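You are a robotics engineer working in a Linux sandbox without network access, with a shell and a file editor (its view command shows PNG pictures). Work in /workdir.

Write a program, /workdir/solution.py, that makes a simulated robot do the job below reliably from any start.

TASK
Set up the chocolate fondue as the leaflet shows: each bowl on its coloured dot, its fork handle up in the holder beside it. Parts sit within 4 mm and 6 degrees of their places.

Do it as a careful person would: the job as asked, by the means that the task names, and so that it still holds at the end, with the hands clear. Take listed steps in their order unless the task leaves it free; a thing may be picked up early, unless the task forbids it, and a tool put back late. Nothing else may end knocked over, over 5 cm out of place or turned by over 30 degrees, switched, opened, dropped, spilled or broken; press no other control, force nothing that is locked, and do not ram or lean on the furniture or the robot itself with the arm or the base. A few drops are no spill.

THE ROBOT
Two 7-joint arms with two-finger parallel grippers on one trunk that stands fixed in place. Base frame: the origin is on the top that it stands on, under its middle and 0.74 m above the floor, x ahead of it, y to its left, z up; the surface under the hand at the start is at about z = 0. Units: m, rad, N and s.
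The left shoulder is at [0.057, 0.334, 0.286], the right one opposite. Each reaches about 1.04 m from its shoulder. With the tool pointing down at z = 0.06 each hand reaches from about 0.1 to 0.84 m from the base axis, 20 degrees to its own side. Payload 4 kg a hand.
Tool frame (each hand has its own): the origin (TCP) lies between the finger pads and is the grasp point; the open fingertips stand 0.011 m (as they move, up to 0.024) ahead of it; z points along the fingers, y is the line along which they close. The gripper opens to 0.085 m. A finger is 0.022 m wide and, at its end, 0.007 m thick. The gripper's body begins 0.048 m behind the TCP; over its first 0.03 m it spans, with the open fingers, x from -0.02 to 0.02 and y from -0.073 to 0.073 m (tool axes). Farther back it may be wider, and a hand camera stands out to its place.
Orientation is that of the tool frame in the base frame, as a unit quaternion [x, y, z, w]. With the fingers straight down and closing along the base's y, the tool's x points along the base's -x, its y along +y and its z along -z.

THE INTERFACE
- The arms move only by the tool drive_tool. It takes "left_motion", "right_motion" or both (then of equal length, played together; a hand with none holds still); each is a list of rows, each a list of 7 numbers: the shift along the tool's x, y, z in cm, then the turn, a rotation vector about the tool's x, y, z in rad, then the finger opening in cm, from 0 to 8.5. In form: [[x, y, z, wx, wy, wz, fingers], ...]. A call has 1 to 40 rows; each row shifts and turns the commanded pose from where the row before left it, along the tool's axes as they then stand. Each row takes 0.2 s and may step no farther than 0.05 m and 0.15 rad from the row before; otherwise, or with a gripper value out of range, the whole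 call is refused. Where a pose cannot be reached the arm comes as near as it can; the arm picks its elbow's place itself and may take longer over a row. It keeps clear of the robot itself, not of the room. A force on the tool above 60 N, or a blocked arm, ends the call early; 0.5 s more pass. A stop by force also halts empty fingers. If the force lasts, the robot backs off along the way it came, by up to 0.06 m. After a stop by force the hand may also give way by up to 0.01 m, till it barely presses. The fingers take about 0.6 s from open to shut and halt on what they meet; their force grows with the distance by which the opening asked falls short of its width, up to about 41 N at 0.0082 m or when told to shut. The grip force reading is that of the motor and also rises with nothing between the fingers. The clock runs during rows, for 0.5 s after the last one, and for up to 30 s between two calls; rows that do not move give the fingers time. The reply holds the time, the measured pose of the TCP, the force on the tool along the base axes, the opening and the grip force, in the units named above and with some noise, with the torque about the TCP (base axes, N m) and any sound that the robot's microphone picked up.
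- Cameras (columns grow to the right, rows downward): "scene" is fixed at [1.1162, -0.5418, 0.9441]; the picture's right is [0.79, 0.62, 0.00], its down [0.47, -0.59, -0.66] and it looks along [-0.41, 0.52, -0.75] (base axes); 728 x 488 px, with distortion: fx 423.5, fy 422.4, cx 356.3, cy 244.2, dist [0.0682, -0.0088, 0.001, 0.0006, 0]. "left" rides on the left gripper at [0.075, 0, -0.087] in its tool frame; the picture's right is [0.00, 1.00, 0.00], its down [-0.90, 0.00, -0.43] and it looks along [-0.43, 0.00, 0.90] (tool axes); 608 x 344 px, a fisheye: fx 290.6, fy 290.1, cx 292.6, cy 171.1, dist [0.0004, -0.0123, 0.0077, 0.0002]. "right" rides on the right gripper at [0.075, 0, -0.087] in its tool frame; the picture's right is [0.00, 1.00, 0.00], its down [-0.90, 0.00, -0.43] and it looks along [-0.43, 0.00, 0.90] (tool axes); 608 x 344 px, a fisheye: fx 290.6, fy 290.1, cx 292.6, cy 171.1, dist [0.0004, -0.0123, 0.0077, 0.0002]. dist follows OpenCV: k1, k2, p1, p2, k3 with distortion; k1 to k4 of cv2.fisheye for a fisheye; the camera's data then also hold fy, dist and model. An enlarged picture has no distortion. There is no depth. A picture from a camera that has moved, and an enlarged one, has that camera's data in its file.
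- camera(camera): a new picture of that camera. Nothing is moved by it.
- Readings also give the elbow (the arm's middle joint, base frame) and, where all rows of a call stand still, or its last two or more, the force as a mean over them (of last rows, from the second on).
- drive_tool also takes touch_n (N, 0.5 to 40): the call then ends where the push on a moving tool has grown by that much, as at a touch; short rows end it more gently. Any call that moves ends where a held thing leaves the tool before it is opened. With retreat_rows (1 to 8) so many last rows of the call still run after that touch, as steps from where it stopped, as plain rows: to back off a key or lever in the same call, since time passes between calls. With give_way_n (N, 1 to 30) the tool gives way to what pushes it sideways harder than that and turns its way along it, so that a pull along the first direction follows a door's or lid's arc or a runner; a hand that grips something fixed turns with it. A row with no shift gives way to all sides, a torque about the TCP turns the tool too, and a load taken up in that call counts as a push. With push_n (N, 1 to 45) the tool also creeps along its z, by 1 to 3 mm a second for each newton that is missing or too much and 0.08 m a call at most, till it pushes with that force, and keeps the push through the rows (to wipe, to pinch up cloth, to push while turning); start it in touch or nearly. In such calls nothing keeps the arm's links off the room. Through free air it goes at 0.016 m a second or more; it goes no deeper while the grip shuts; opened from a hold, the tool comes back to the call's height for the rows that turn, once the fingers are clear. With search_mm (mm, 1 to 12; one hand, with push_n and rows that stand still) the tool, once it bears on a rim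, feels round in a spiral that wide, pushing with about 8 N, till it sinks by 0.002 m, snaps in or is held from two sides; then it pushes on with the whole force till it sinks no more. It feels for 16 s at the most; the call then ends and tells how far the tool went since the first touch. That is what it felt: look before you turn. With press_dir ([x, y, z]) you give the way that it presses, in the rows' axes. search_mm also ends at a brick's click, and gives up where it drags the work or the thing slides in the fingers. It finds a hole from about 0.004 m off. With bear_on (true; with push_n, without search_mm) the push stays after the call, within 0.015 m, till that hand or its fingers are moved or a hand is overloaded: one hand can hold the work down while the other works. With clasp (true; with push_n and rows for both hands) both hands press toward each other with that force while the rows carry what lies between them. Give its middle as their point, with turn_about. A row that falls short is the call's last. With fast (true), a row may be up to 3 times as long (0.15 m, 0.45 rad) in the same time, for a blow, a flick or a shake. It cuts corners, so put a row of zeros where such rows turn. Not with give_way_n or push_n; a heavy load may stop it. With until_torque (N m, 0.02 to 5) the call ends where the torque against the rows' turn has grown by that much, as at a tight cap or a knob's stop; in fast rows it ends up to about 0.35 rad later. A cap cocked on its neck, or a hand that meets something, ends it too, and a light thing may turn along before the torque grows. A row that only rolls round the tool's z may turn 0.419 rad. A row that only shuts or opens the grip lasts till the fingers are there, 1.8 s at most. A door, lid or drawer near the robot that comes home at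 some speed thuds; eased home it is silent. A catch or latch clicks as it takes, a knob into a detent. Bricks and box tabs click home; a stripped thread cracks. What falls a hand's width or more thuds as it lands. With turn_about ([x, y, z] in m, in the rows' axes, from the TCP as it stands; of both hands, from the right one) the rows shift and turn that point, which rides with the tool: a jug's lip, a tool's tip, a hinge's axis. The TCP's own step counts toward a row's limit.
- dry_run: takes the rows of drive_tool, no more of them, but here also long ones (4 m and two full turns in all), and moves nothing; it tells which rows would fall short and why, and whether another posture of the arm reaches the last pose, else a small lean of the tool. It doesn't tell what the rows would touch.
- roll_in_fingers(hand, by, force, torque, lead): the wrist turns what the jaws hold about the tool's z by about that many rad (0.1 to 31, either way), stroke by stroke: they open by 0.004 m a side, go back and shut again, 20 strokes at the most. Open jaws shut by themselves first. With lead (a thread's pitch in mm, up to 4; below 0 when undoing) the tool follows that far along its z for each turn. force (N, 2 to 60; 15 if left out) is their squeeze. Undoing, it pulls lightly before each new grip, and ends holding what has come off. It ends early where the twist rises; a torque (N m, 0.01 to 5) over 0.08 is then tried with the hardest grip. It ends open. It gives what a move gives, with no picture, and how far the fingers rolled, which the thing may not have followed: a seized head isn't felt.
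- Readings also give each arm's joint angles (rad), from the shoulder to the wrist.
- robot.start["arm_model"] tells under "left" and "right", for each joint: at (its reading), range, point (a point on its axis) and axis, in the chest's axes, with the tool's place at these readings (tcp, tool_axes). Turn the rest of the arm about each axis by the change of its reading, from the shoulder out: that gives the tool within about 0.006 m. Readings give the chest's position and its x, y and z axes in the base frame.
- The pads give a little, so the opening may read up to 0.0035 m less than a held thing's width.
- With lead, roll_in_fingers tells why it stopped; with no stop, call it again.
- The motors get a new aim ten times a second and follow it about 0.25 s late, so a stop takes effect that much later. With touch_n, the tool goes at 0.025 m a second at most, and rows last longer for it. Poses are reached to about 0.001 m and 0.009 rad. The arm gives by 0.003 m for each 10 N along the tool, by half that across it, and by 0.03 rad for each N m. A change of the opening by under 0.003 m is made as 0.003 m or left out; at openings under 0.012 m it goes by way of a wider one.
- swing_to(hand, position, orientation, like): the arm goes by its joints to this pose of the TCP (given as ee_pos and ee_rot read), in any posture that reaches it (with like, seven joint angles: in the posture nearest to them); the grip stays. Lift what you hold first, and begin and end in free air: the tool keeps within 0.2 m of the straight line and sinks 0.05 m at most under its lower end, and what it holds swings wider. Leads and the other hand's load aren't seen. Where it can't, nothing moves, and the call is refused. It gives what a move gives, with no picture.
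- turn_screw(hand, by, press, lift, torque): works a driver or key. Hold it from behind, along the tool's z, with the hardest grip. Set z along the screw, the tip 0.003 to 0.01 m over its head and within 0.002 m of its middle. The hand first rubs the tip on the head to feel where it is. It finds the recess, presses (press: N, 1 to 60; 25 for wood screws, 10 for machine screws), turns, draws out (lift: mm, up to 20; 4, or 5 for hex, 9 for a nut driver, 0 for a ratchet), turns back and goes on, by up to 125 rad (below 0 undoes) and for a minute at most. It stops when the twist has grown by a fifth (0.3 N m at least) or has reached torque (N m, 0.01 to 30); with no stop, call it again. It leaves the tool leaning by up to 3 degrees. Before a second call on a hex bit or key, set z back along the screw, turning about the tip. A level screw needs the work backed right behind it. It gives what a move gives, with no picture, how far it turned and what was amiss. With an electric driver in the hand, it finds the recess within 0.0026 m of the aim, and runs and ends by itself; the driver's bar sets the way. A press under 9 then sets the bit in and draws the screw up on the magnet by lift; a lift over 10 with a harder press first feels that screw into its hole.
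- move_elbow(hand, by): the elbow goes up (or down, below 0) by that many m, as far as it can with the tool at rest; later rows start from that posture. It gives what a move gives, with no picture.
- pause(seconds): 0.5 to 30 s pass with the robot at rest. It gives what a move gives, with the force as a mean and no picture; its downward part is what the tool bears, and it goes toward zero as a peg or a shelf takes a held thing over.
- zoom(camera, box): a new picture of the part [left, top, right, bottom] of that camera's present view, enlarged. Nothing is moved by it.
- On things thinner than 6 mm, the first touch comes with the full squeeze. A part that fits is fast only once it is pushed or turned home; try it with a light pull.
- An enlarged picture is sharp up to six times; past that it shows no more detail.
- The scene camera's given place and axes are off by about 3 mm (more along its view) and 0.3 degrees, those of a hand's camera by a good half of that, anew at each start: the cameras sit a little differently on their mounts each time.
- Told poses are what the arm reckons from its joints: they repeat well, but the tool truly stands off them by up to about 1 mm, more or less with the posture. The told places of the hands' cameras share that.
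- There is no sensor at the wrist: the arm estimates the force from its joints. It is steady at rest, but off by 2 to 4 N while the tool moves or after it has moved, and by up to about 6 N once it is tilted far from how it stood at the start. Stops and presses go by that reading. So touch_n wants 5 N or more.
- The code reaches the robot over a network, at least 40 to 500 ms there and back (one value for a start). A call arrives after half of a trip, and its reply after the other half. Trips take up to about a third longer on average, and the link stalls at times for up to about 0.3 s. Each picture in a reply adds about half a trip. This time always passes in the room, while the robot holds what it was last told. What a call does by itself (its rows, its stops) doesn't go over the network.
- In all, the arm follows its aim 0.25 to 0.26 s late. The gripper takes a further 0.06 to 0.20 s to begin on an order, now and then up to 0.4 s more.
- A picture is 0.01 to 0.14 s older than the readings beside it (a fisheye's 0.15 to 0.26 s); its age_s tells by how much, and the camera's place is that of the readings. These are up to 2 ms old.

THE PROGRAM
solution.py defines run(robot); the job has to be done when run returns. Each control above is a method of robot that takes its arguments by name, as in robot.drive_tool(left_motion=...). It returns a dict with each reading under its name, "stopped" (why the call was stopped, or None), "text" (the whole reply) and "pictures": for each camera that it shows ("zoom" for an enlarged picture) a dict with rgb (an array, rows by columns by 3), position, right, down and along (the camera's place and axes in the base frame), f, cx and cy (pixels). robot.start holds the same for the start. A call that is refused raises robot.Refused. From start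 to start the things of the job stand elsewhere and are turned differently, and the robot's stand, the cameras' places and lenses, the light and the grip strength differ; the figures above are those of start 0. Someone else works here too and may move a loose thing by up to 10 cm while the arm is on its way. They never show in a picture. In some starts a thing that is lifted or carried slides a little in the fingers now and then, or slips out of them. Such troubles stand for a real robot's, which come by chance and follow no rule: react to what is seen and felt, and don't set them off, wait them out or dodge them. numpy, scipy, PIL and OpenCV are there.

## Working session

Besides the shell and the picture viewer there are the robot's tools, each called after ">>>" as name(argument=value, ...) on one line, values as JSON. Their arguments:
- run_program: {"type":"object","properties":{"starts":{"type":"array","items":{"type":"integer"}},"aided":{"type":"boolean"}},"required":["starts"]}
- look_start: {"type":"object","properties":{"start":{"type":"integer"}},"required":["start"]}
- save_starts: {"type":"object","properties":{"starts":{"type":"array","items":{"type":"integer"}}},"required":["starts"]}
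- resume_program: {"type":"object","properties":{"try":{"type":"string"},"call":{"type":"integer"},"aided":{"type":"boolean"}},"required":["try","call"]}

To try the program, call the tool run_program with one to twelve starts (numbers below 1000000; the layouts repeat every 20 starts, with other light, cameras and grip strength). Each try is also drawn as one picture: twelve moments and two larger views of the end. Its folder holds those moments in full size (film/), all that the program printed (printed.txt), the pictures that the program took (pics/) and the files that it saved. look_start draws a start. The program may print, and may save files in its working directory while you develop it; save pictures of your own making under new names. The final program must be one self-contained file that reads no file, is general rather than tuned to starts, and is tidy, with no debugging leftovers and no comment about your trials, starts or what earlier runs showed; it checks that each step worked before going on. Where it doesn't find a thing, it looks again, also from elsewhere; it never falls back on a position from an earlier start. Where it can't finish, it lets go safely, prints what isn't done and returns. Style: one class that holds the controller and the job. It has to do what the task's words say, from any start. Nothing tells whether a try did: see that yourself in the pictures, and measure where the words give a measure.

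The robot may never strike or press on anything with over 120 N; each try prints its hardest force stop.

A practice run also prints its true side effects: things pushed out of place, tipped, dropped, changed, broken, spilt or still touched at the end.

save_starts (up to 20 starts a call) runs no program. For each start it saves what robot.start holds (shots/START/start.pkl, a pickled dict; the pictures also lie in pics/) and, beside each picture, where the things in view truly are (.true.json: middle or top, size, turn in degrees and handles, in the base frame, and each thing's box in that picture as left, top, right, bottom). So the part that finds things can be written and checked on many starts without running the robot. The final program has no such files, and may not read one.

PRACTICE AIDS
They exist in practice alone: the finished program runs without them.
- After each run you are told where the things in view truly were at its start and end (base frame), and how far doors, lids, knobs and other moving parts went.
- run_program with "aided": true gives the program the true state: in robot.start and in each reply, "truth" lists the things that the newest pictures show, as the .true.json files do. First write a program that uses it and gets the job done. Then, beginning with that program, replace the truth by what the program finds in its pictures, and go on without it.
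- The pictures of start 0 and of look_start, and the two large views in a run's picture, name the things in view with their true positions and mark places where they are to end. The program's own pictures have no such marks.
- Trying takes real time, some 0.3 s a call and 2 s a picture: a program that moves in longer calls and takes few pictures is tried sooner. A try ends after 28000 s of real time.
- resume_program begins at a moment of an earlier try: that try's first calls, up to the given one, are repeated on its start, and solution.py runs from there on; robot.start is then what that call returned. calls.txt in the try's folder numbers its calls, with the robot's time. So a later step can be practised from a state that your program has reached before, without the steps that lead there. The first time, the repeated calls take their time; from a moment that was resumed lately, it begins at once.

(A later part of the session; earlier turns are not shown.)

```bash
cd /workdir && tail -c +29001 src/e_job.py
```

```text
 continue
            goal = self.place_of(name)[turn] @ invert(self.grasp[name])
            distance, angle = apart(expected, goal)
            if distance > 0.008 or angle > 0.1:
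                turn = self.carry(hand, name)
                continue
            last = 0.008 if name in FORKS else -0.005
            self.lower(hand, goal, [depth + 0.014, depth + 0.008, depth + 0.004, last], 8 + 2 * failures)
            if self.tool[hand][2, 3] < goal[2, 3] + (0.016 if name in FORKS else min(0.45 * depth, 0.004)):
                return goal
            failures += 1
            self.rise(hand, goal[2, 3] + depth + SAG - self.tool[hand][2, 3])
        raise RuntimeError(f"the {name} doesn't go into its place")

    def stand_fork(self, hand, name, goal):
        """Let a fork go so that it leans toward the hand, and ease it upright with the shut fingertips."""
        leaning, behind, upright = fork_moves(goal, (goal @ self.grasp[name])[:3, 3])
        self.straight(hand, along(2, 0.004) @ leaning, 0.003)
        self.lower(hand, leaning, [-0.008], 8)
        self.let_go(hand)
        self.facing[name] = heading(upright[:3, 3] - behind[:3, 3])
        self.straight(hand, behind, 0.01)
        self.set_fingers(hand, 0)
        self.straight(hand, upright, 0.003)
        self.pose[name] = self.place_of(name)[0]
        self.straight(hand, drawn_back(upright), 0.01)

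    def right_fork(self, name):
        """Ease a fork that leans in its holder upright with the insides of the open fingers. Tells which hand."""
        self.rightings[name] += 1
        lean = self.pose[name][:3, 2] * [1, 1, 0]
        if length(lean) > 0.1 or name not in self.facing:
            self.facing[name] = heading(lean)
        way = self.facing[name] * (-1 if self.facing[name] @ lean > 0 else 1)
        bearing, play = np.arctan2(way[1], way[0]) + np.pi / 2, 9 * MM
        grips = np.array([grip(160, 12, tilt, 0, bearing, flip) for tilt in np.arange(-4, 5) * 0.3 for flip in (0, np.pi)])
        around = rigid(self.pose[name][:3, 3] + 0.16 * lean) @ grips
        pushes = rigid(np.outer([1.5 * MM - FORK_LEANING - play, FORK_UPRIGHT + play, FORK_UPRIGHT], way)) @ grips[:, None]
        moves = np.concatenate([around[:, None] @ along(2, [-0.045, 0]), rigid(self.place_of(name)[0, :3, 3]) @ pushes], 1)
        for hand in (self.nearer_hand(name), OTHER[self.nearer_hand(name)]):
            self.park(OTHER[hand])
            order = cheapest(self.crowding(hand, name, moves) + self.effort(hand, moves[:, 0]), 8)
            if len(order):
                break
        choice = order[self.travel(hand, moves[order])]
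        self.set_fingers(hand, FULL_OPENING)
        if self.measure_board([self.picture(hand, self.place_of(name)[0, :3, 3] + [0, 0, 0.03], 0.13)]) is False:
            raise RuntimeError("the board is not where it was")
        self.set_fingers(hand, 0.012 + 2 * play)
        if self.straight(hand, around[choice], 0.005, touch_n=7):
            raise RuntimeError(f"the fingers don't go around the {name}")
        for push in pushes[choice]:
            self.straight(hand, rigid(self.place_of(name)[0, :3, 3]) @ push, 0.003)
        self.pose[name] = self.place_of(name)[0]
        self.straight(hand, self.tool[hand] @ along(2, -0.045), 0.01)
        return hand

    def let_go(self, hand):
        """Open the fingers as far as what is between them needs, and draw them back."""
        name, opening = self.held[hand], min(max(self.opening[hand], self.width[hand] + 0.006), FULL_OPENING)
        if name:
            self.pose[name], self.held[hand] = self.held_pose(hand), None
            opening = PARTS[name]["opening"] + 0.012 * (self.tool[hand][2, 2] > -0.5)
        self.set_fingers(hand, opening)
        self.straight(hand, drawn_back(self.tool[hand]), 0.012)

    def misfit(self, name):
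        """How far the middle of a part is from its place, and by how much it leans."""
        off = invert(self.place_of(name)) @ self.pose[name]
        off = off[np.argmin(length(turn_of(off)))]
        middle = np.array([0, 0, SHAPES[name]["high"][2] / 2])
        shift = apply(off, middle[None])[0] - middle
        return length(shift * [1, 1, 0.4 if name in FORKS else 1]), np.arccos(min(off[2, 2], 1))

    def is_placed(self, name):
        distance, lean = self.misfit(name)
        if name in FORKS:
            return lean < 0.09 and distance < (0.0039 if self.rightings[name] < 3 else 0.007)
        return lean < 0.07 and distance < 0.0035

    def locate_standing(self, name, views, pose):
        shape = SHAPES[name]
        spread, wide = leeway(shape, pose, 0.002, 0.002, 0.03, 0.03), leeway(shape, pose, 0.007, 0.004, 0.12, 0.3)
        return self.locate(name, views, pose, spread, wide, pose @ along(2, PARTS[name]["depth"]))

    def check(self, hand, name):
        """Look from two or three sides whether a part stands in its place."""
        views = []
        for count in (1, 2, 3):
            self.watch(hand, name, apply(self.pose[name], SHAPES[name]["edges"][::8, :3]), views)
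            if count == 1:
                continue
            self.measure_board(views)
            find = self.locate_standing(name, views, self.pose[name])
            if is_seen(find):
                self.pose[name] = find["pose"]
                if self.is_placed(name):
                    return
        if not is_seen(find):
            self.missed.add(name)
        raise RuntimeError(f"the {name} doesn't stand in its place")

    # ------------------------------------------------------------ the job

    def set_down(self, hand):
        """Put the held part back where it was taken from, or else on a free spot of the table."""
        name = self.held[hand]
        source, balls = self.source[name], PARTS[name]["balls"]
        lowest = (apply(source, balls[:, :3])[:, 2] - balls[:, 3]).min()
        shifts = np.array([[x, y, -lowest] for x in np.arange(-0.24, 0.02, 0.04) for y in np.arange(-0.16, 0.17, 0.04)])
        spots = rigid(shifts[np.argsort(length(shifts))]) @ source
        free = (gaps(self.solids(hand)[1:], apply(spots, balls[:, :3])) - balls[:, 3]).min(-1) > 0.02
        for goal in np.concatenate([source[None], spots[free][:6]]) @ invert(self.grasp[name]):
            if apart(self.tool[hand], goal)[0] < 0.025 or self.take_way(hand, [along(2, LIFT) @ goal]) is not None:
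                self.lower(hand, goal, [0.004, -0.01], 8)
                if self.tool[hand][2, 3] < goal[2, 3] + 0.006:
                    return self.let_go(hand)
                self.rise(hand, 0.03)
        raise RuntimeError(f"there is no place to set down the {name}")

    def recover(self):
        """Put down what is held, and draw the hands out of the work."""
        for hand in HANDS:
            if self.held[hand]:
                self.set_down(hand)
            elif self.clearance(hand, self.tool[hand][None])[0] < 0.004:
                self.let_go(hand)

    def attempt(self, what, step, times):
        """Try a step until it works. Tells whether it did."""
        for _ in range(times):
            try:
                self.recover()
                step()
                return True
            except (RuntimeError, self.robot.Refused) as trouble:
                print(f"{what}: {trouble}")
        return False

    def get_ready(self):
        self.find("board")
        for hand in ("left", "right"):
            self.park(OTHER[hand])
            self.raise_elbow(hand)
            self.calibrate(hand)
            point = self.pose["board"][:3, 3] + [0.07, 0.33 * SIDE[hand], 0.02]
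            views = self.survey(hand, point)
            for name in KITS[hand]:
                self.spot(name, views, point, astray=False)

    def install(self, name):
        """Bring a part to its place, unless it seems to be there already, and check it."""
        if name in self.missed or name not in self.pose:
            self.find(name)
        if self.is_placed(name):
            hand = self.nearer_hand(name)
            self.park(OTHER[hand])
        elif name in FORKS and apart(self.place_of(name)[0], self.pose[name])[0] < 0.008:
            hand = self.right_fork(name)
        else:
            hand = self.take(name)
            self.rise(hand, LIFT)
            goal = self.put(hand, name)
            if name in FORKS:
                self.stand_fork(hand, name, goal)
                hand = OTHER[hand]
            else:
                self.let_go(hand)
        self.check(hand, name)
        self.done.add(name)

    def install_all(self):
        """Install the parts in their order. The forks begin on the right, as the hand reaches in from the left."""
        forks = sorted(FORKS, key=lambda name: self.place_of(name)[0, 1, 3])
        for name in [name for name in PARTS if name not in FORKS] + forks:
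            if name not in self.done and self.done.issuperset(PARTS[name]["needs"]):
                self.attempt(name, lambda: self.install(name), 5)

    def review(self):
        """Look over the board once more, and count as undone what may have left its place since."""
        self.park("left")
        views = self.survey("right", self.pose["board"][:3, 3] + [0, 0, 0.06], 0.38)
        if self.measure_board(views) is False:
            self.find("board")
        for name in self.done.intersection(list(PARTS)[5:]):
            find = self.locate_standing(name, views, self.pose[name])
            distance = length(middle_of(SHAPES[name], find["pose"]) - middle_of(SHAPES[name], self.pose[name]))
            if find["shown"] > 0.5 and (not is_seen(find) or distance > 0.003):
                self.done.remove(name)

    def clear(self, hand):
        """Take a hand out of the work; what it could not put back is set down where it is."""
        if self.held[hand]:
            self.lower(hand, self.tool[hand], [-self.tool[hand][2, 3]], 8)
            self.let_go(hand)
        self.park(hand)

    def work(self):
        if self.attempt("getting ready", self.get_ready, 3):
            self.install_all()
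            self.attempt("looking it over", self.review, 2)
            self.install_all()
        self.attempt("putting down", self.recover, 1)
        for hand in HANDS:
            try:
                self.clear(hand)
            except (RuntimeError, self.robot.Refused) as trouble:
                print(f"clearing the {hand} hand: {trouble}")
        undone = [name for name in PARTS if name not in self.done]
        print("Not done: " + ", ".join(undone) if undone else "The fondue is set up.")


def run(robot):
    Fondue(robot).work()
```

```bash
cd /workdir && cat src/c_body.py && cat scratch/kin.py && cat scratch/dev.py && cat scratch/lg.sh scratch/sub.py scratch/t1.py
```

```text
# ---------------------------------------------------------------- the robot's body

def fingertip(width):
    """How far the fingertips stand ahead of the TCP at an opening."""
    return 0.024 - 0.013 * (max(width - 0.01, 0) / 0.075) ** 2


def hand_blocks(width):
    """Corner points of the pieces of the gripper that its own camera sees, in the tool's axes."""
    half, tip = width / 2 / MM, fingertip(width) / MM
    joint = (58 + 0.2 * half, -62 - 0.5 * half)
    pieces = [(11.5, [(half, tip), (half + 7.5, tip), (half, tip - 39), (half + 7.5, tip - 39)]),
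              (8.0, [(half + 7, tip - 6), (half + 15, tip - 6), (half + 7, tip - 39), (half + 15, tip - 39)]),
              (15.0, [(half + 3, tip - 37), (half + 34, tip - 37), (half + 34, tip - 55), (half + 3, tip - 52)]),
              (20.0, [(half + 1.5, tip - 40), (half + 14, tip - 37), (20, -76), (7, -76)]),
              (15.0, [(half + 17, tip - 46), (half + 34, tip - 42), (joint[0] + 9, joint[1]), (joint[0] - 12, joint[1])]),
              (16.0, [(0, -47), (24, -47), (42, -75), (0, -75)])]
    return [np.array([[x, side * y, z] for x in (-deep, deep) for y, z in corners]) * MM
            for deep, corners in pieces for side in (-1, 1)]


def hand_mask(view, width, mount):
    """Which pixels of a hand camera's picture the gripper leaves free."""
    hidden = np.zeros(view["rgb"].shape[:2], np.uint8)
    for block in hand_blocks(width):
        corners = np.clip(pixels(view, apply(invert(mount), block)), -3000, 3000).astype(np.int32)
        cv2.fillConvexPoly(hidden, cv2.convexHull(corners), 1)
    return cv2.dilate(hidden, np.ones((5, 5), np.uint8)) == 0


def hand_boxes(width):
    """The gripper as boxes in the tool's axes, in millimetres."""
    half, tip = width / 2 / MM, fingertip(width) / MM
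    joint = -74 - 0.5 * half
    fingers = [(half + 3.6, tip - 19.5, 11, 3.6, 19.5), (half + 10.5, tip - 23, 8, 3.7, 16),
               (half + 18.5, tip - 46, 15, 15.5, 9), (50 + 0.25 * half, (joint + tip - 44) / 2, 16, 16, (tip - 44 - joint) / 2)]
    return np.array([(0, side * y, z, *sizes) for y, z, *sizes in fingers for side in (-1, 1)]
                    + [(0, 0, -66, 20, 40, 18), (0, 0, -108, 36, 40, 30), (-42, 0, -98, 12, 19, 19),
                       (66, 0, -96, 32, 22, 16), (20, 0, -150, 59, 42, 13)], float)


def box_balls(boxes):
    """Balls (centre and radius) that fill boxes."""
    balls = []
    for centre, half in zip(boxes[:, :3], boxes[:, 3:]):
        r = half.min()
        ticks = [np.linspace(r - h, h - r, int(np.ceil(1.3 * (h - r) / r)) + 1) for h in half]
        for places, radius in ((ticks, r), ([(0.15 * r - h, h - 0.15 * r) for h in half], 0.15 * r)):
            points = centre + np.stack(np.meshgrid(*places), -1).reshape(-1, 3)
            balls.append(np.c_[points, np.full(len(points), radius)])
    return np.vstack(balls)


def hand_balls(width):
    """Balls that fill the gripper and the wrist behind it."""
    return np.vstack([box_balls(hand_boxes(width)), np.c_[rod(-205, -325, 5), np.full(5, 45)]]) * MM


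def tube_balls(tubes):
    """Balls that line the outside of tubes."""
    balls = []
    for x, y, _, outer, low, high in tubes:
        r = min(outer, (high - low) / 2, 8 * MM)
        for z in np.linspace(low + r, high - r, int(np.ceil((high - low - 2 * r) / max(1.5 * r, 6 * MM))) + 1):
            points = circle(outer - r, z, int(4 * (outer - r) / r) + 1, x, y)
            balls.append(np.c_[points, np.full(len(points), r)])
    return np.vstack(balls)


def gaps(solids, points, most=0.07):
    """The distance of points from the nearest of the solids, each a shape and its pose; below 0 inside."""
    flat = points.reshape(-1, 3)
    least = np.full(len(flat), most)
    for solid, pose in solids:
        local = apply(invert(pose), flat)
        near = np.flatnonzero(((local > solid["low"] - most) & (local < solid["high"] + most)).all(1))
        local = local[near]
        beyond = [abs(local - box[:3]) - box[3:] for box in solid["boxes"]]
        for x, y, inner, outer, low, high in solid["tubes"]:
            r = np.hypot(local[:, 0] - x, local[:, 1] - y)
            beyond.append(np.stack([np.maximum(r - outer, inner - r) if inner else r - outer,
                                    np.maximum(local[:, 2] - high, low - local[:, 2])], 1))
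        for out in beyond:
            least[near] = np.minimum(least[near], length(np.maximum(out, 0)) + np.minimum(out.max(1), 0))
    return least.reshape(points.shape[:-1])


def make_arm(model, chest):
    """An arm's joints in the base frame, each as a twist, from the robot's own model."""
    points, axes = apply(chest, np.array(model["point"])), np.array(model["axis"]) @ chest[:3, :3].T
    axes /= length(axes)[:, None]
    twists = np.zeros((7, 4, 4))
    twists[:, :3, :3] = np.cross(np.eye(3), axes[:, None])
    twists[:, :3, 3] = np.cross(points, axes)
    return dict(at=np.array(model["at"]), limits=np.array(model["range"]), points=points, axes=axes, twists=twists,
                tool=chest @ axes_pose(model["tcp"], model["tool_axes"]))


def forward(arm, angles):
    """The tool's pose and the joints' points and axes, for rows of joint angles."""
    turns = (angles - arm["at"])[..., None, None]
    steps = np.eye(4) + np.sin(turns) * arm["twists"] + (1 - np.cos(turns)) * (arm["twists"] @ arm["twists"])
    for joint in range(1, 7):
        steps[:, joint] = steps[:, joint - 1] @ steps[:, joint]
    points = np.einsum("njab,jb->nja", steps[..., :3, :3], arm["points"]) + steps[..., :3, 3]
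    return steps[:, 6] @ arm["tool"], points, np.einsum("njab,jb->nja", steps[..., :3, :3], arm["axes"])


def approach(arm, angles, pose):
    """One step of rows of joint angles toward a tool pose, by the least change; and how far off they were."""
    tool, points, axes = forward(arm, angles)
    slopes = np.concatenate([np.cross(axes, tool[:, None, :3, 3] - points), 0.3 * axes], 2)
    miss = np.c_[pose[..., :3, 3] - tool[:, :3, 3], 0.3 * turn_of(pose @ invert(tool))]
    step = (slopes @ np.linalg.solve(slopes.transpose(0, 2, 1) @ slopes + 1e-5 * np.eye(6), miss[..., None]))[..., 0]
    return angles + step * 0.5 / np.maximum(length(step), 0.5)[:, None], length(miss)


def follow(arm, angles, path, spare=0.1):
    """The joint angles along a path of tool poses; None if the arm cannot follow with so much to spare."""
    angles, trail = np.array([angles], float), []
    least = min(slack(arm, angles)[0] - 0.02, spare)
    for pose in path:
        for _ in range(3):
            angles, miss = approach(arm, angles, pose)
        if miss[0] > 2 * MM or slack(arm, angles)[0] < least:
            return None
        trail.append(angles[0])
    return np.array(trail)


def postures(arm, pose):
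    """The easiest joint angles that reach a tool pose, for each of the wrist's two ways."""
    angles = np.array([[0, 0.8, elbow, 1.5, twist, bend, roll] for elbow in (-0.5, 0.5) for twist in (-1.3, 0, 1.3)
                       for bend in (-1.3, 1.3) for roll in (-1.8, 0, 1.8)])
    for _ in range(18):
        angles, miss = approach(arm, wrap(angles), pose)
    angles = angles[(miss < MM) & (slack(arm, angles) > 0.1) & (angles[:, 1] > 0) & (strain(angles) < 1)]
    angles = angles[np.argsort(strain(angles))]
    return angles[np.sort(np.unique(angles[:, 5] > 0, return_index=True)[1])]


def strain(angles):
    """Over 1 where the elbow has dropped far to a side, or the wrist is near an end of its travel."""
    return (abs(angles[..., [2, 4, 5, 6]]) / [1.15, 2.3, 1.85, 2.75]).max(-1)


def slack(arm, angles):
    """How far joint angles are from the nearest limit; a straight elbow counts as one."""
    room = np.minimum(angles - arm["limits"][:, 0], arm["limits"][:, 1] - angles).min(1)
    return np.minimum(room, angles[:, 3] - 0.2)


def links(arm, angles):
    """Points along the arm from the middle of the upper arm to the gripper."""
    tool, points, _ = forward(arm, angles)
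    corners = np.stack([points[:, 2], points[:, 3], points[:, 5], tool[:, :3, 3] - 0.18 * tool[:, :3, 2]], 1)
    shares = np.linspace(0, 1, 7)[:, None, None, None]
    return corners, np.concatenate(corners[:, :-1] * (1 - shares) + corners[:, 1:] * shares, 1)


def drawn_back(poses):
    """Where a tool goes after letting go: back along its fingers if it is level, else up."""
    level = poses[..., 2:3, 2:3] > -0.5
    return np.where(level, poses @ along(2, -0.03), along(2, 0.045) @ poses)


def eased(size):
    """The shares of a way, so many rows long, that are done after each row, with a gentle start and end."""
    rows = np.arange(int(np.ceil(size + 1.8)) if size > 0.3 else 1)
    steps = np.minimum(0.3 + 0.5 * np.minimum(rows, rows[::-1]), 1)
    return np.cumsum(steps) / steps.sum()


def stretch(a, b, pace, long_way=False):
    """Tool poses, one a row, straight from a to b; the tool may spin the long way round."""
    leans = [lean_of(pose[:3, 2]) for pose in (a, b)]
    first, last = (turn_of(rigid(turn=-lean) @ pose @ DOWN)[2] for lean, pose in zip(leans, (a, b)))
    spin = wrap(last - first)
    spin -= 2 * np.pi * np.sign(spin) * long_way
    shift = b[:3, 3] - a[:3, 3]
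    shares = eased(max(length(shift) / pace, (abs(spin) + length(leans[1] - leans[0])) / min(0.14, 5 * pace)))[:, None]
    leaned = rigid(a[:3, 3] + shares * shift, leans[0] + shares * (leans[1] - leans[0]))
    return leaned @ about(2, first + shares[:, 0] * spin) @ DOWN


def sweep(arm, angles, posture, pace):
    """Tool poses, one a row, that lead the joints to a posture; the wrist turns over only while it isn't twisted."""
    knots = [angles, posture]
    if angles[5] * posture[5] < 0:
        middle = angles + (posture - angles) * angles[5] / (angles[5] - posture[5])
        knots[1:1] = [np.r_[middle[:4], 0, np.clip(end[5], -0.4, 0.4), middle[6]] for end in knots]
    trail = np.vstack([np.linspace(a, b, 30) for a, b in zip(knots, knots[1:])])
    poses = forward(arm, trail)[0]
    distances, turns = apart(poses[:-1], poses[1:])
    done = np.r_[0, np.cumsum(np.maximum(distances / pace, turns / 0.13) + 1e-6)]
    return forward(arm, np.stack([np.interp(eased(done[-1]) * done[-1], done, joint) for joint in trail.T], 1))[0]
"""kinematic dry harness: python3 kin.py START [v]"""
import sys,json,pickle,time
exec(''.join(open(f'/workdir/src/{n}.py').read() for n in ['a_shapes','b_vision','c_body','d_parts','e_job']))
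def layout(n):
    T=json.load(open(f'/workdir/shots/{n}/pics/000_scene.true.json'))['things']; P={}; k=0
    for t in T:
        nm=t['name']; c=np.array(t['centre']); yaw=np.radians(t['yaw']-90); z=t['foot_top_z'][0]
        if 'board' in nm: P['board']=rigid([*c[:2],0],[0,0,yaw])
        elif 'leg' in nm: k+=1; P[f'leg {k}']=rigid([*c[:2],z]); ly=yaw
        elif 'tealight' in nm: P['tealight']=rigid([*c[:2],z])
        elif 'ring' in nm: P['ring']=rigid([*c[:2],z],[0,0,yaw])@along(0,0.0073)
        elif 'fondue pot' in nm: P['pot']=rigid([*c[:2],z])
        elif 'bowl' in nm: P[nm.split()[0]+' bowl']=rigid([*c[:2],z])
        elif 'fork' in nm: P[nm.split()[0]+' fork']=rigid(c,[0,0,yaw])@about(1,np.pi/2)@along(2,-0.0855); fy=yaw
    P['pot tray']=rigid([*np.mean([P[f'leg {i}'][:2,3] for i in (1,2,3)],0),0],[0,0,ly])@rigid([-.0775,-.059,0])
    P['fork tray']=rigid([*np.mean([P[f][:2,3] for f in FORKS],0),0],[0,0,fy])@rigid([.088,.066,0])
    return P
import os; TIPS=int(os.environ.get("TIPS",0))
class R:
    class Refused(Exception): pass
class Kin(Fondue):
    def __init__(s,n,verbose=False):
        r=R(); r.start=pickle.load(open(f'/workdir/shots/{n}/start.pkl','rb')); super().__init__(r); s.true=layout(n); s.rows=0; s.v=verbose; s.notes=[]; s.carried={}
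        for h in HANDS: s.tool[h]=forward(s.arm[h],s.angles[h][None])[0][0]
    def log(s,*a):
        if s.v: print(*a)
    def drive(s,hand,path,**o):
        name=s.held[hand]; stop=None; t0=s.tool[hand]
        if name and o.get('touch_n'):
            floor=(s.place_of(name)[0] if length((path[-1]@s.grasp[name])[:2,3]-s.place_of(name)[0][:2,3])<.01 else s.source[name])[2,3]
            low=(path@s.grasp[name])[:,2,3]<floor
            if low.any(): i=np.argmax(low); path=path[:i+1].copy(); path[-1,2,3]+=floor-(path[-1]@s.grasp[name])[2,3]; stop='touch'
        tr=follow(s.arm[hand],s.angles[hand],path,0.0); s.rows+=len(path)+3
        if tr is None: s.notes.append(f'CANNOT FOLLOW {hand} {name} {np.round(path[-1][:3,3],3)} {np.round(s.angles[hand],2)}'); tr=[s.angles[hand]]
        s.angles[hand]=tr[-1]; s.tool[hand]=path[-1]
        s.width[hand]=s.opening[hand] if not name else PARTS[name]['width']
        if s.gripping and s.opening[hand]==PARTS[s.gripping]['squeeze']: s.width[hand]=PARTS[s.gripping]['width']
        st=apart(np.concatenate([t0[None],path[:-1]]),path)
        if st[0].max()>.05 or st[1].max()>.15: s.notes.append(f'STEP {st[0].max():.3f} {st[1].max():.3f}')
        if name and len(path)==1 and path[0][2,3]<t0[2,3]-.001: s.tool[hand]=t0
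        if name: s.true[name]=s.held_pose(hand); s.carried[name]=max(s.carried.get(name,0),(path@s.grasp[name])[:,2,3].max())
        if len(path)>8: s.log('   drive',hand,len(path),np.round(path[-1][:3,3],3),np.round(tr[-1],1))
        return stop
    gripping=None
    def take(s,name):
        s.gripping=name; s.log('PICK',name)
        try: return super().take(name)
        finally: s.gripping=None
    def raise_elbow(s,hand):
        if abs(s.angles[hand][2])<=.5: return
        arm=s.arm[hand]; q=s.angles[hand].copy()
        for _ in range(150):
            tool,pts,ax=(p[0] for p in forward(arm,q[None])); J=np.c_[np.cross(ax,tool[:3,3]-pts),.3*ax]; n=np.linalg.svd(J.T)[2][-1]
            dz=sum(n[j]*np.cross(ax[j],pts[3]-pts[j])[2] for j in range(3))
            if abs(dz)<.01: break
            t=follow(arm,q+.02*np.sign(dz)*n,s.tool[hand][None])
            if t is None: break
            q=t[-1]
        s.angles[hand]=q; s.rows+=10; s.log('   elbow',hand,np.round(q,1))
    def picture(s,hand,point=None,radius=None): return dict(hand=hand,pose=s.tool[hand]@s.mount[hand])
    def measure(s,name,views,guess,spread,pivot=None): return dict(pose=s.true[name],edge=.9,paint=.9,shown=.9,score=1.3)
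    def spot(s,name,views,point,astray=True):
        if abs(middle_of(SHAPES[name],s.true[name])-point)[:2].max()>.22: return False
        if name=='board': s.move_board(s.true[name])
        s.pose[name]=s.true[name]; s.missed.discard(name); return True
    def route(s,hand,goal,room=ROOM):
        r=super().route(hand,goal,room)
        if r is not None and room<ROOM: s.notes.append(f'tight {hand} {s.held[hand]} {s.gripping}')
        return r
    def take_way(s,hand,goals):
        r=super().take_way(hand,goals)
        if r is None: s.notes.append(f'noway {hand} {s.held[hand]} {len(goals)}')
        return r
    def tip(s,name):
        a=s.random.uniform(0,6.3); P=s.place_of(name)[0]; s.true[name]=P@about(2,a)@along(0,-.002)@about(1,.122) if s.rightings[name]<TIPS else P
    def stand_fork(s,hand,name,goal):
        super().stand_fork(hand,name,goal); s.tip(name); s.hands+='%d'%round(np.degrees(np.arctan2(*goal[1::-1,2])))
    def right_fork(s,name):
        s.log('RIGHT',name); h=super().right_fork(name); s.tip(name); s.hands+=h[0].upper(); return h
    def clearance(s,hand,poses,width=None,without=None): return super().clearance(hand,poses,width,without)
    def plan_pick(s,hand,name,room,most):
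        r=super().plan_pick(hand,name,room,most)
        if r and most>4: s.notes.append(f'costly {hand} {name} {r[1]}')
        return r
    def put(s,hand,name):
        s.log('PUT',hand,name); s.hands=getattr(s,'hands','')+hand[0]; return super().put(hand,name)
def fit_mount(views,boards): return boards[0],np.eye(4)
def one(n,v=False):
    import io,contextlib
    t=time.time(); k=Kin(n,v); out=io.StringIO()
    with contextlib.redirect_stdout(sys.stdout if v else out): k.work()
    return f"{n} board {np.round(k.true['board'][:2,3],2)} {k.hands} sim {k.rows*.2:.0f}s cpu {time.time()-t:.0f}s top {[int(z*1000) for z in k.carried.values()]} {[l for l in out.getvalue().strip().splitlines() if "t stand in" not in l][-4:]} {k.notes[:8]}"
if __name__=='__main__':
    if len(sys.argv)>1: print(one(int(sys.argv[1]),len(sys.argv)>2))
    else:
        from multiprocessing import Pool
        for r in Pool().imap(one,[n for n in range(20) if n not in (3,8)]): print(r,flush=True)
import pickle, time, traceback, copy
STOP_AFTER=None; ONLY=None
LOG=open('log.txt','w'); VIEWS=[]; MEAS=[]; TRUTH={}; NOW=[0]; CALLS=[0]; T0=time.time()
def log(*a): print('%6.1f #%d'%(NOW[0],CALLS[0]),*a,file=LOG,flush=True)
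def r_(x,n=1): return np.round(np.asarray(x,float),n).tolist()
class Spy:
    def __init__(s,r): s.r=r; s.start=r.start; s.Refused=r.Refused
    def __getattr__(s,k):
        def f(**kw):
            CALLS[0]+=1
            try: rep=getattr(s.r,k)(**kw)
            except s.r.Refused as e: log('REFUSED',k,str(e)[:200]); CALLS[0]-=0; raise
            NOW[0]=rep.get('time_s',NOW[0])
            if rep.get('truth'): TRUTH['last']=rep['truth']
            if rep.get('stopped'): log('   stopped:',rep['stopped'][:110])
            for l in rep['text'].split('\n'):
                if any(w in l for w in ('sound','heard','thud','short','microphone')): log('   TEXT',l[:200])
            s.last=rep; return rep
        return f
def truth_err(name,pose):
    key={'board':'fondue board','tealight':'tealight','ring':'pot ring','pot':'fondue pot'}.get(name) or ('black leg' if 'leg' in name else name.replace(' bowl',' dip bowl').replace(' fork',' fondue fork'))
    sh=SHAPES[name]; c=apply(pose,((sh['low']+sh['high'])/2)[None])[0]
    ts=[t for t in TRUTH.get('last',[]) if key in t['name']]
    if not ts: return ''
    t=min(ts,key=lambda t:length(np.array(t['centre'])-c)); return 'err%s tilt %s'%(r_((c-t['centre'])*1000),t['tilt'])
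def wrapm(name,after=None,before=None):
    f=getattr(Fondue,name)
    def g(self,*a,**k):
        if before: before(self,*a,**k)
        t=time.process_time(); r=f(self,*a,**k)
        if after: after(self,r,time.process_time()-t,*a,**k)
        return r
    setattr(Fondue,name,g)
def _pic(self,v,dt,hand,*a,**k):
    v['id']=len(VIEWS); d={k:x for k,x in v.items() if k not in('maps','free')}; d.update(width=self.width[hand],mount=self.mount[hand],tool=dict(self.tool),truth=TRUTH.get('last'),call=CALLS[0]); VIEWS.append(d)
wrapm('picture',_pic)
def _meas(self,r,dt,name,views,guess,spread,pivot=None):
    d=invert(guess)@r['pose']; MEAS.append(dict(name=name,views=[v['id'] for v in views],guess=guess,spread=spread,pivot=pivot,result=r,pose=dict(self.pose)))
    log('  m%d'%(len(MEAS)-1),name,[v['id'] for v in views],'e%.2f p%.2f s%.2f'%(r['edge'],r['paint'],r['shown']),'d',r_((r['pose'][:3,3]-guess[:3,3])*1000),r_(np.degrees(turn_of(r['pose']@invert(guess)))),truth_err(name,r['pose']))
wrapm('measure',_meas)
wrapm('spot',lambda self,r,dt,name,*a,**k: log(' spot',name,r,'%.1fs'%dt,r and r_(self.pose[name][:3,3]*1000)))
wrapm('calibrate',lambda self,r,dt,h: log('calib',h,r_((invert(self.told_mount[h])@self.mount[h])[:3,3]*1000,2),r_(np.degrees(turn_of(invert(self.told_mount[h])@self.mount[h])),2),r_(self.pose['board'][:3,3]*1000),r_(np.degrees(turn_of(self.pose['board'])),2)))
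def _drive(self,r,dt,h,path,**k):
    e=path[-1]@invert(self.tool[h]); log('   drive',h[0],len(path),k or '',r_(self.tool[h][:3,3]*1000,0),'err',r_((self.tool[h][:3,3]-path[-1][:3,3])*1000),'%.3f'%length(turn_of(e)),'w%.1f'%(self.width[h]*1000),'F',self.robot.last[h+'_contact_force'],r_(self.angles[h]) if len(path)>14 and not k else '')
wrapm('drive',_drive)
wrapm('raise_elbow',lambda self,r,dt,h: log('   elbow',h,r_(self.angles[h],2)))
wrapm('plan_pick',lambda self,r,dt,h,n,room,most: log(' plan',h,n,room,most,'%.1fs'%dt,r and r[:2]))
for _n in ('install','find','put','check','take','set_down','stand_fork','right_fork','review'): wrapm(_n,None,(lambda _n: lambda self,*a: log(_n.upper(),*[x for x in a if isinstance(x,str)]))(_n))
wrapm('is_placed',lambda self,r,dt,n: self.misfit(n)[0]<.02 and log(' placed',n,r,'%.1fmm %.1fdeg'%(self.misfit(n)[0]*1000,np.degrees(self.misfit(n)[1])),true_fit(n,self)))
def true_fit(name,job):
    key={'tealight':'tealight','ring':'pot ring','pot':'fondue pot'}.get(name) or ('black leg' if 'leg' in name else name.replace(' bowl',' dip bowl').replace(' fork',' fondue fork'))
    c=apply(job.place_of(name)[0],np.array([[0,0,SHAPES[name]['high'][2]/2]]))[0]
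    ts=[t for t in TRUTH.get('last',[]) if key in t['name']]
    if not ts: return ''
    t=min(ts,key=lambda t:length(np.array(t['centre'])-c)); return 'TRUE %.1fmm %sdeg'%(1000*length(t['centre']-c),t['tilt'])
_print=print
def print(*a,**k):
    _print(*a,**k)
    if 'file' not in k: log('PRINT',*a)
def run(robot):
    job=Fondue(Spy(robot))
    try:
        if STOP_AFTER=='ready': job.get_ready()
        else:
            if ONLY:
                for n in list(PARTS):
                    if not any(o in n for o in ONLY): PARTS[n]['needs']=['never']
            job.work()
    except Exception: print(traceback.format_exc()[-900:])
    finally:
        for v in VIEWS: v['rgb']=cv2.imencode('.png',v['rgb'])[1]
        pickle.dump(dict(views=VIEWS,meas=MEAS,pose=job.pose),open('dev.pkl','wb')); log('real',time.time()-T0,'cpu',time.process_time())
for d in "$@"; do echo "== $d"; grep -h "PRINT\|placed\|FIND\|SET_DOWN\|REFUSED\|real\|TEXT\|left the tool" runs/$d/log.txt | cut -c1-130; done
def sub(f,*prs):
    f='/workdir/src/'+f+'.py' if '/' not in f else f
    s=open(f).read()
    for a,b in zip(prs[::2],prs[1::2]):
        assert s.count(a)==1,(s.count(a),a)
        s=s.replace(a,b)
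    open(f,'w').write(s)
def between(f,a,b,new):
    f='/workdir/src/'+f+'.py'; s=open(f).read(); i=s.index(a); j=s.index(b,i+1) if b else len(s); open(f,'w').write(s[:i]+new+s[j:])
from vt import *
for s in (14,7):
    D=pickle.load(open(f'/workdir/runs/025_start{s}/dev.pkl','rb'))
    b=D['pose']['board']; last={}; held={}
    for v in D['views']:
        for t in v['truth'] or []:
            if 'fondue fork' in t['name'] and t['tilt']<30:
                c=t['name'].split()[0]; h=apply(b,np.array([[*HOLDERS[c],0]])*MM)[0]
                L=v['tool']['left']; hd=np.degrees(np.arctan2(L[1,2],L[0,2])); d=(np.array(t['centre'])-h)[:2]*1000
                if t['foot_top_z'][0]>0.022:
                    held[c]=hd
                    if last.get(c)!='h': print(s,v['call'],c,'held heading %.0f pitch %.0f'%(hd,np.degrees(np.arcsin(L[2,2]))),'xup %.0f'%L[2,0],'thin rel %.0f'%((t['yaw']-90-hd+90)%180-90),t['tilt']); last[c]='h'
                elif last.get(c)!=tuple(d.round()):
                    a=np.radians(held[c]); print(s,v['call'],c,'  ahead/side',np.round([d@[np.cos(a),np.sin(a)],d@[-np.sin(a),np.cos(a)]],1),'tilt',t['tilt'],'thin rel %.0f'%((t['yaw']-90-held[c]+90)%180-90)); last[c]=tuple(d.round())
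```

```bash
cd /workdir && cat src/b_vision.py; ls runs
```

```text
# ---------------------------------------------------------------- pictures

EDGE_BINS = 10
EDGE_ANGLE_WEIGHT = 3.0
# Hue (degrees), its width, and the least strength of each colour, in log ratios to the grey table.
HUES = {"red": (3, 15, 0.55), "pink": (25, 16, 0.25), "green": (-143, 30, 0.25), "blue": (125, 30, 0.25),
        "yellow": (-82, 12, 0.7), "wood": (-58, 16, 0.3), "cream": (-58, 35, 0.06)}


def pixels(view, points):
    """Where points, given in the camera's axes, show in its picture."""
    x, y, z = points[..., 0], points[..., 1], np.maximum(points[..., 2], 0.005)
    k = view.get("dist")
    if view.get("model") == "fisheye":
        r = np.hypot(x, y) + 1e-12
        t = np.arctan2(r, z)
        scale = t * np.polyval([*k[::-1], 1], t * t) / r
        u, v = x * scale, y * scale
    else:
        u, v = x / z, y / z
        if k is not None:
            r2 = np.minimum(u * u + v * v, 2.0)
            scale = 1 + r2 * (k[0] + r2 * (k[1] + r2 * k[4]))
            u, v = (u * scale + 2 * k[2] * u * v + k[3] * (r2 + 2 * u * u),
                    v * scale + 2 * k[3] * u * v + k[2] * (r2 + 2 * v * v))
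    return np.stack([view["cx"] + view["f"] * u, view["cy"] + view.get("fy", view["f"]) * v], -1)


def told_pose(picture):
    return axes_pose(picture["position"], [picture["right"], picture["down"], picture["along"]])


def colour_ratios(rgb):
    smooth = cv2.GaussianBlur(rgb.astype(np.float32), (0, 0), 1.0) + 4
    return np.log(smooth[..., 0] / smooth[..., 1]), np.log(smooth[..., 2] / smooth[..., 1]), smooth.mean(-1)


def colour_cast(rgb):
    red, blue, light = colour_ratios(rgb)
    grey = (abs(red) < 0.2) & (abs(blue) < 0.25) & (light > 70) & (light < 235)
    return (np.median(red[grey]), np.median(blue[grey])) if grey.mean() > 0.03 else (0.04, -0.07)


def likeness(view, colour):
    """For each pixel, how much it looks like the colour, from 0 to 1."""
    maps = view["maps"]
    if "ratios" not in maps:
        maps["ratios"] = colour_ratios(view["rgb"])
    if colour not in maps:
        red, blue, light = maps["ratios"]
        red, blue = red - view["cast"][0], blue - view["cast"][1]
        strength = np.hypot(red, blue)
        usual = np.median(light[view["free"]])
        if colour == "black":
            like = np.clip((0.95 - light / usual) / 0.4, 0, 1) * np.clip((0.5 - strength) / 0.25, 0, 1)
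        else:
            hue, width, least = HUES[colour]
            off = (np.degrees(np.arctan2(blue, red)) - hue + 180) % 360 - 180
            like = np.exp(-0.5 * (off / width) ** 4) * np.clip(2.5 * strength / least - 1.5, 0, 1)
            if colour == "cream":
                like *= np.clip((0.55 - strength) / 0.2, 0, 1) * np.clip(2.5 * light / usual - 1.5, 0, 1)
        maps[colour] = like.astype(np.float32)
    return maps[colour]


def edge_key(places, angles):
    return np.concatenate([places, EDGE_ANGLE_WEIGHT * np.stack([np.cos(2 * angles), np.sin(2 * angles)], -1)], -1)


def edges_of(view):
    """The picture's edges: a search tree of their places and directions, and distance maps by direction."""
    maps = view["maps"]
    if "edges" not in maps:
        smooth = cv2.GaussianBlur(view["rgb"].astype(np.float32), (0, 0), view["blur"])
        gx, gy = cv2.Scharr(smooth, -1, 1, 0) / 32, cv2.Scharr(smooth, -1, 0, 1) / 32
        xx, xy, yy = (gx * gx).sum(-1), (gx * gy).sum(-1), (gy * gy).sum(-1)
        size = np.sqrt(np.hypot(xx - yy, 2 * xy))
        angle = 0.5 * np.arctan2(2 * xy, xx - yy)
        least = np.maximum(0.016 * (smooth.mean(-1) + 25), 2.6 * np.median(size))
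        rows, cols = np.indices(size.shape, dtype=np.float32)
        ahead, behind = (cv2.remap(size, cols + s * np.cos(angle), rows + s * np.sin(angle), cv2.INTER_LINEAR,
                                   borderMode=cv2.BORDER_REPLICATE) for s in (1, -1))
        crest = (size > ahead) & (size >= behind) & (size > least) & view["free"]
        _, labels, stats, _ = cv2.connectedComponentsWithStats(crest.astype(np.uint8))
        crest &= stats[labels, cv2.CC_STAT_AREA] >= 7
        crest[0, 0] = True
        nudge = 0.5 * (ahead - behind)[crest] / np.maximum((2 * size - ahead - behind)[crest], 1e-6)
        found = angle[crest]
        places = np.stack([cols[crest] + nudge * np.cos(found), rows[crest] + nudge * np.sin(found)], 1)
        distances = []
        for middle in np.arange(EDGE_BINS) * np.pi / EDGE_BINS:
            alike = crest & (abs(np.cos(angle - middle)) > np.cos(0.36))
            distances.append(cv2.distanceTransform((~alike).astype(np.uint8), cv2.DIST_L2, 3))
        maps["edges"] = cKDTree(edge_key(places, found)), np.array(distances)
    return maps["edges"]


def cells(view, places):
    """Row and column of picture places, and whether they are in the picture and not behind the own hand."""
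    height, width = view["free"].shape
    cols, rows = np.rint(np.clip(places, -5, 5000)).astype(int).T
    inside = (cols > 1) & (cols < width - 2) & (rows > 1) & (rows < height - 2)
    rows, cols = (rows * inside).T, (cols * inside).T
    return rows, cols, inside.T & view["free"][rows, cols]


def outline(shape, view, relative):
    """The outline of a shape at poses in the camera's axes.

    Gives its points, their places, normal directions and metres per pixel, and which face the camera.
    """
    eye = invert(relative)[:, None, :3, 3]
    edges, walls = shape["edges"], shape["walls"]
    sight = eye - edges[:, :3]
    facing = np.maximum((sight * edges[:, 6:9]).sum(-1), (sight * edges[:, 9:]).sum(-1)) > 0
    off = eye[..., :2] - walls[:, :2]
    share = walls[:, 3] / np.maximum(length(off), 1e-6)
    bearing = np.arctan2(off[..., 1], off[..., 0]) + walls[:, 4] * np.arccos(np.minimum(share, 1))
    sides = walls[:, :3] + walls[:, 3:4] * np.stack([np.cos(bearing), np.sin(bearing), 0 * bearing], -1)
    points = np.concatenate([np.broadcast_to(edges[:, :3], sight.shape), sides], 1)
    ways = np.vstack([edges[:, 3:6], np.tile([0, 0, 1.0], (len(walls), 1))])
    seen = apply(relative, points)
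    places = pixels(view, seen)
    way = pixels(view, apply(relative, points + 0.3 * MM * ways)) - places
    angles = np.arctan2(way[..., 0], -way[..., 1])
    return points, places, angles, np.maximum(seen[..., 2], 0.02) / view["f"], np.hstack([facing, share < 0.9])


def paint_score(shape, view, poses):
    """How well the colours in the picture agree with the shape at each pose."""
    relative = invert(view["pose"]) @ poses
    score = 0.0
    for colour, points, weight in shape["spots"]:
        rows, cols, visible = cells(view, pixels(view, apply(relative, points)))
        shown = np.maximum(visible.sum(1), 0.5 * len(points))
        score = score + weight * (likeness(view, colour)[rows, cols] * visible).sum(1) / shown
    return score


def edge_score(shape, view, poses, slack=0.0):
    """The share of the shape's outline in view that lies on edges of the picture, and the share in view."""
    _, places, angles, scale, facing = outline(shape, view, invert(view["pose"]) @ poses)
    rows, cols, visible = cells(view, places)
    visible &= facing & view.get("in_sight", True)
    bins = np.rint(angles * EDGE_BINS / np.pi).astype(int) % EDGE_BINS
    off = edges_of(view)[1][bins, rows, cols] / np.maximum(max(slack, 0.3 * MM) / scale, 1.5)
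    count = visible.sum(1)
    on_edge = (np.exp(-0.5 * off * off) * visible).sum(1)
    return on_edge / np.maximum(count, 0.3 * facing.sum(1) + 1), count / (facing.sum(1) + 1)


def moved(base, pivot, change):
    return pivot @ rigid(change[..., :3], change[..., 3:6]) @ invert(pivot) @ base


def settle(shape, views, base, pivot, change, spread, reach):
    """Draw the shape onto the nearest edges, from several starts at once.

    A change is a shift and a turn in the pivot's axes; six more numbers move the camera on its
    mount. The spread tells how large each of them is expected to be, with 0 for those that are fixed.
    """
    free = np.flatnonzero(spread)
    probes = np.vstack([np.zeros(len(spread)), 1e-5 * np.eye(len(spread))[free]])
    change = change.copy()
    for gate in np.r_[np.geomspace(max(reach, 0.4 * MM), 0.3 * MM, 8), [0.3 * MM] * 3]:
        trials = change + probes[:, None]
        poses = moved(base, pivot, trials)
        mount = rigid(trials[..., 6:9], trials[..., 9:]) if len(spread) > 6 else np.eye(4)
        matrix = np.tile(np.diag(spread[free] ** -2.0), (len(change), 1, 1))
        pull = -change[:, free] / spread[free] ** 2
        for view in views:
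            relative = invert(view["pose"] @ mount) @ poses
            points, places, angles, scale, facing = outline(shape, view, relative[0])
            tree = edges_of(view)[0]
            nearest = tree.data[tree.query(edge_key(np.clip(places, -999, 4999), angles))[1]]
            normal = np.stack([np.cos(angles), np.sin(angles)], -1) * scale[..., None]
            off = ((nearest[..., :2] - places) * normal).sum(-1)
            width = np.maximum(gate, 1.1 * scale)
            alike = length(nearest[..., 2:] - edge_key(places, angles)[..., 2:]) < EDGE_ANGLE_WEIGHT
            near = length(nearest[..., :2] - places) * scale < 2.5 * width
            visible = cells(view, places)[2] & facing & view.get("in_sight", True)
            weight = (visible & alike & near) / (1 + (2 * off / width) ** 2) ** 2
            weight = weight / (0.5 * width) ** 2 * 20 / len(points[0])
            slope = ((pixels(view, apply(relative[1:], points)) - places) * normal).sum(-1) / 1e-5
            matrix += np.einsum("ikp,kp,jkp->kij", slope, weight, slope)
            pull += np.einsum("ikp,kp->ki", slope, weight * off)
        change[:, free] += np.linalg.solve(matrix, pull[..., None])[..., 0]
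    return change


def rate(shape, views, poses, slack=0.0):
    """Edge agreement, colour agreement and share in view of poses, over several pictures."""
    edge, shown = np.array([edge_score(shape, view, poses, slack) for view in views]).transpose(1, 0, 2)
    paint = np.array([paint_score(shape, view, poses) for view in views])
    weight = (shown + 1e-3) / (shown + 1e-3).sum(0)
    return (edge * weight).sum(0), (paint * weight).sum(0), shown.max(0)


def middle_of(shape, pose):
    return pose[..., :3, 3] + shape["middle"] * pose[..., :3, 2]


def leeway(shape, pose, level, height, tilt, heading):
    """The spread of a resting thing's pose in its own axes."""
    upward = pose[2, :3] ** 2
    turns = (tilt + (heading - tilt) * upward) * [1, 1, not shape["round"]]
    return np.r_[level + (height - level) * upward, turns]


def fit(shape, views, guess, spread, pivot=None):
    """The pose near a guess that agrees best with the pictures: a coarse round, then a fine one about the best."""
    spread, guess = np.asarray(spread, float), squared(guess)
    pivot = guess @ along(2, shape["middle"]) if pivot is None else squared(pivot)
    random, best = np.random.default_rng(0), np.zeros(6)
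    for size in (spread, np.minimum(spread, [0.002] * 3 + [0.04] * 3)):
        reach = max(0.3 * size[:3].max(), 0.015 * size[3:].max(), 0.7 * MM)
        tries = 4000 if reach > 2 * MM else 600
        changes = random.normal(size=(tries, 6)) * size * np.where(np.arange(tries) < tries / 3, 0.35, 1)[:, None]
        changes = best + changes
        edge, paint, _ = rate(shape, views, moved(guess, pivot, changes), 0.6 * reach)
        starts = np.vstack([best, changes[np.argsort(-edge - 0.4 * paint)[:13]]])
        changes = np.vstack([best, settle(shape, views, guess, pivot, starts, spread, reach)])
        edge, paint, shown = rate(shape, views, moved(guess, pivot, changes))
        score = edge + 0.4 * paint - 0.003 * ((changes / np.maximum(spread, 1e-9)) ** 2).sum(1)
        top = 1 + np.argmax(score[1:])
        best = changes[top]
    return dict(pose=moved(guess, pivot, best), edge=edge[top], paint=paint[top], shown=shown[top], score=score[top])


def is_seen(find):
    return find["edge"] > 0.55 and find["paint"] > 0.3 and find["shown"] > 0.3


def scan(shape, view, rest, turns, point, half=0.22):
    """Search around a point for a shape in a resting pose, turned any of some ways; likely poses, best first."""
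    step = float(np.clip(0.06 * (shape["high"] - shape["low"])[:2].min(), 4 * MM, 10 * MM))
    ticks = np.arange(-half, half + step / 2, step)
    grid = np.stack(np.meshgrid(point[0] + ticks, point[1] + ticks, [0.0]), -1).reshape(-1, 3)
    centre = middle_of(shape, rest)
    rest = rigid([-centre[0], -centre[1], 0]) @ rest
    grid = grid[cells(view, pixels(view, apply(invert(view["pose"]), grid + [0, 0, centre[2]])))[2]]
    pool, paints = [], []
    for turned in about(2, turns) @ rest:
        poses = np.tile(turned, (len(grid), 1, 1))
        poses[:, :3, 3] += grid
        paint = paint_score(shape, view, poses)
        keep = np.argsort(-paint)[:3000 // len(turns) + 40]
        pool.append(poses[keep[paint[keep] > 0.15]])
        paints.append(paint[keep[paint[keep] > 0.15]])
    pool, paints = np.concatenate(pool), np.concatenate(paints)
    if not len(pool):
        return []
    pool = pool[np.argsort(-edge_score(shape, view, pool, 0.6 * step)[0] - 0.6 * paints)]
    starts = distinct(shape, pool[:600], 1.9 * step, 40)
    pivots = rigid(middle_of(shape, starts))
    spread = np.array([0.01, 0.01, 0.002, 0.003, 0.003, 0.1])
    poses = moved(starts, pivots, settle(shape, [view], starts, pivots, np.zeros((len(starts), 6)), spread, step))
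    edge, paint, _ = rate(shape, [view], poses)
    order = np.argsort(-edge - 0.4 * paint)
    order = order[(edge[order] > 0.3) & (paint[order] > 0.15)]
    return distinct(shape, poses[order], 0.02, 4, any_turn=True)


def distinct(shape, poses, gap, most, any_turn=False):
    """The first poses of a ranking that differ from all before them."""
    kept = []
    while len(poses) and len(kept) < most:
        kept.append(poses[0])
        far = length(middle_of(shape, poses) - middle_of(shape, poses[0])) > gap
        poses = poses[far | ((apart(poses, poses[0])[1] > 0.3) & (not any_turn))]
    return np.array(kept)


def fit_mount(views, boards):
    """The board's pose and the camera's error on its mount, from the board's pose in each of several pictures."""
    rows = [np.c_[np.eye(3), -view["pose"][:3, :3]] for view in views] + [np.eye(6)[2:3], 0.1 * np.eye(6)[3:]]
    values = [board[:3, 3] for board in boards] + [[0.0], np.zeros(3)]
    centre, shift = np.linalg.lstsq(np.vstack(rows), np.concatenate(values), rcond=None)[0].reshape(2, 3)
    level = rigid([*centre[:2], 0], [0, 0, np.arctan2(*np.mean(boards, 0)[1::-1, 0])])
    spread = np.array([0.003, 0.003, 0.0005, 0.002, 0.002, 0.01] + [0.002] * 3 + [0.004] * 3)
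    change = settle(BOARD, views, level, level, np.r_[np.zeros(6), shift, np.zeros(3)][None], spread, 0.0015)[0]
    return moved(level, level, change), rigid(change[6:9], change[9:])
002_start0
003_start0
004_start0
005_start0
006_start0
007_start0
008_start0
009_start0
010_start0
011_start1
011_start14
012_start1
013_start1
014_start1
015_start1
016_start1
017_start1
018_start1
019_start11
019_start2
020_start1
021_start1
022_start1
023_start1
024_start1
025_start14
025_start7
```

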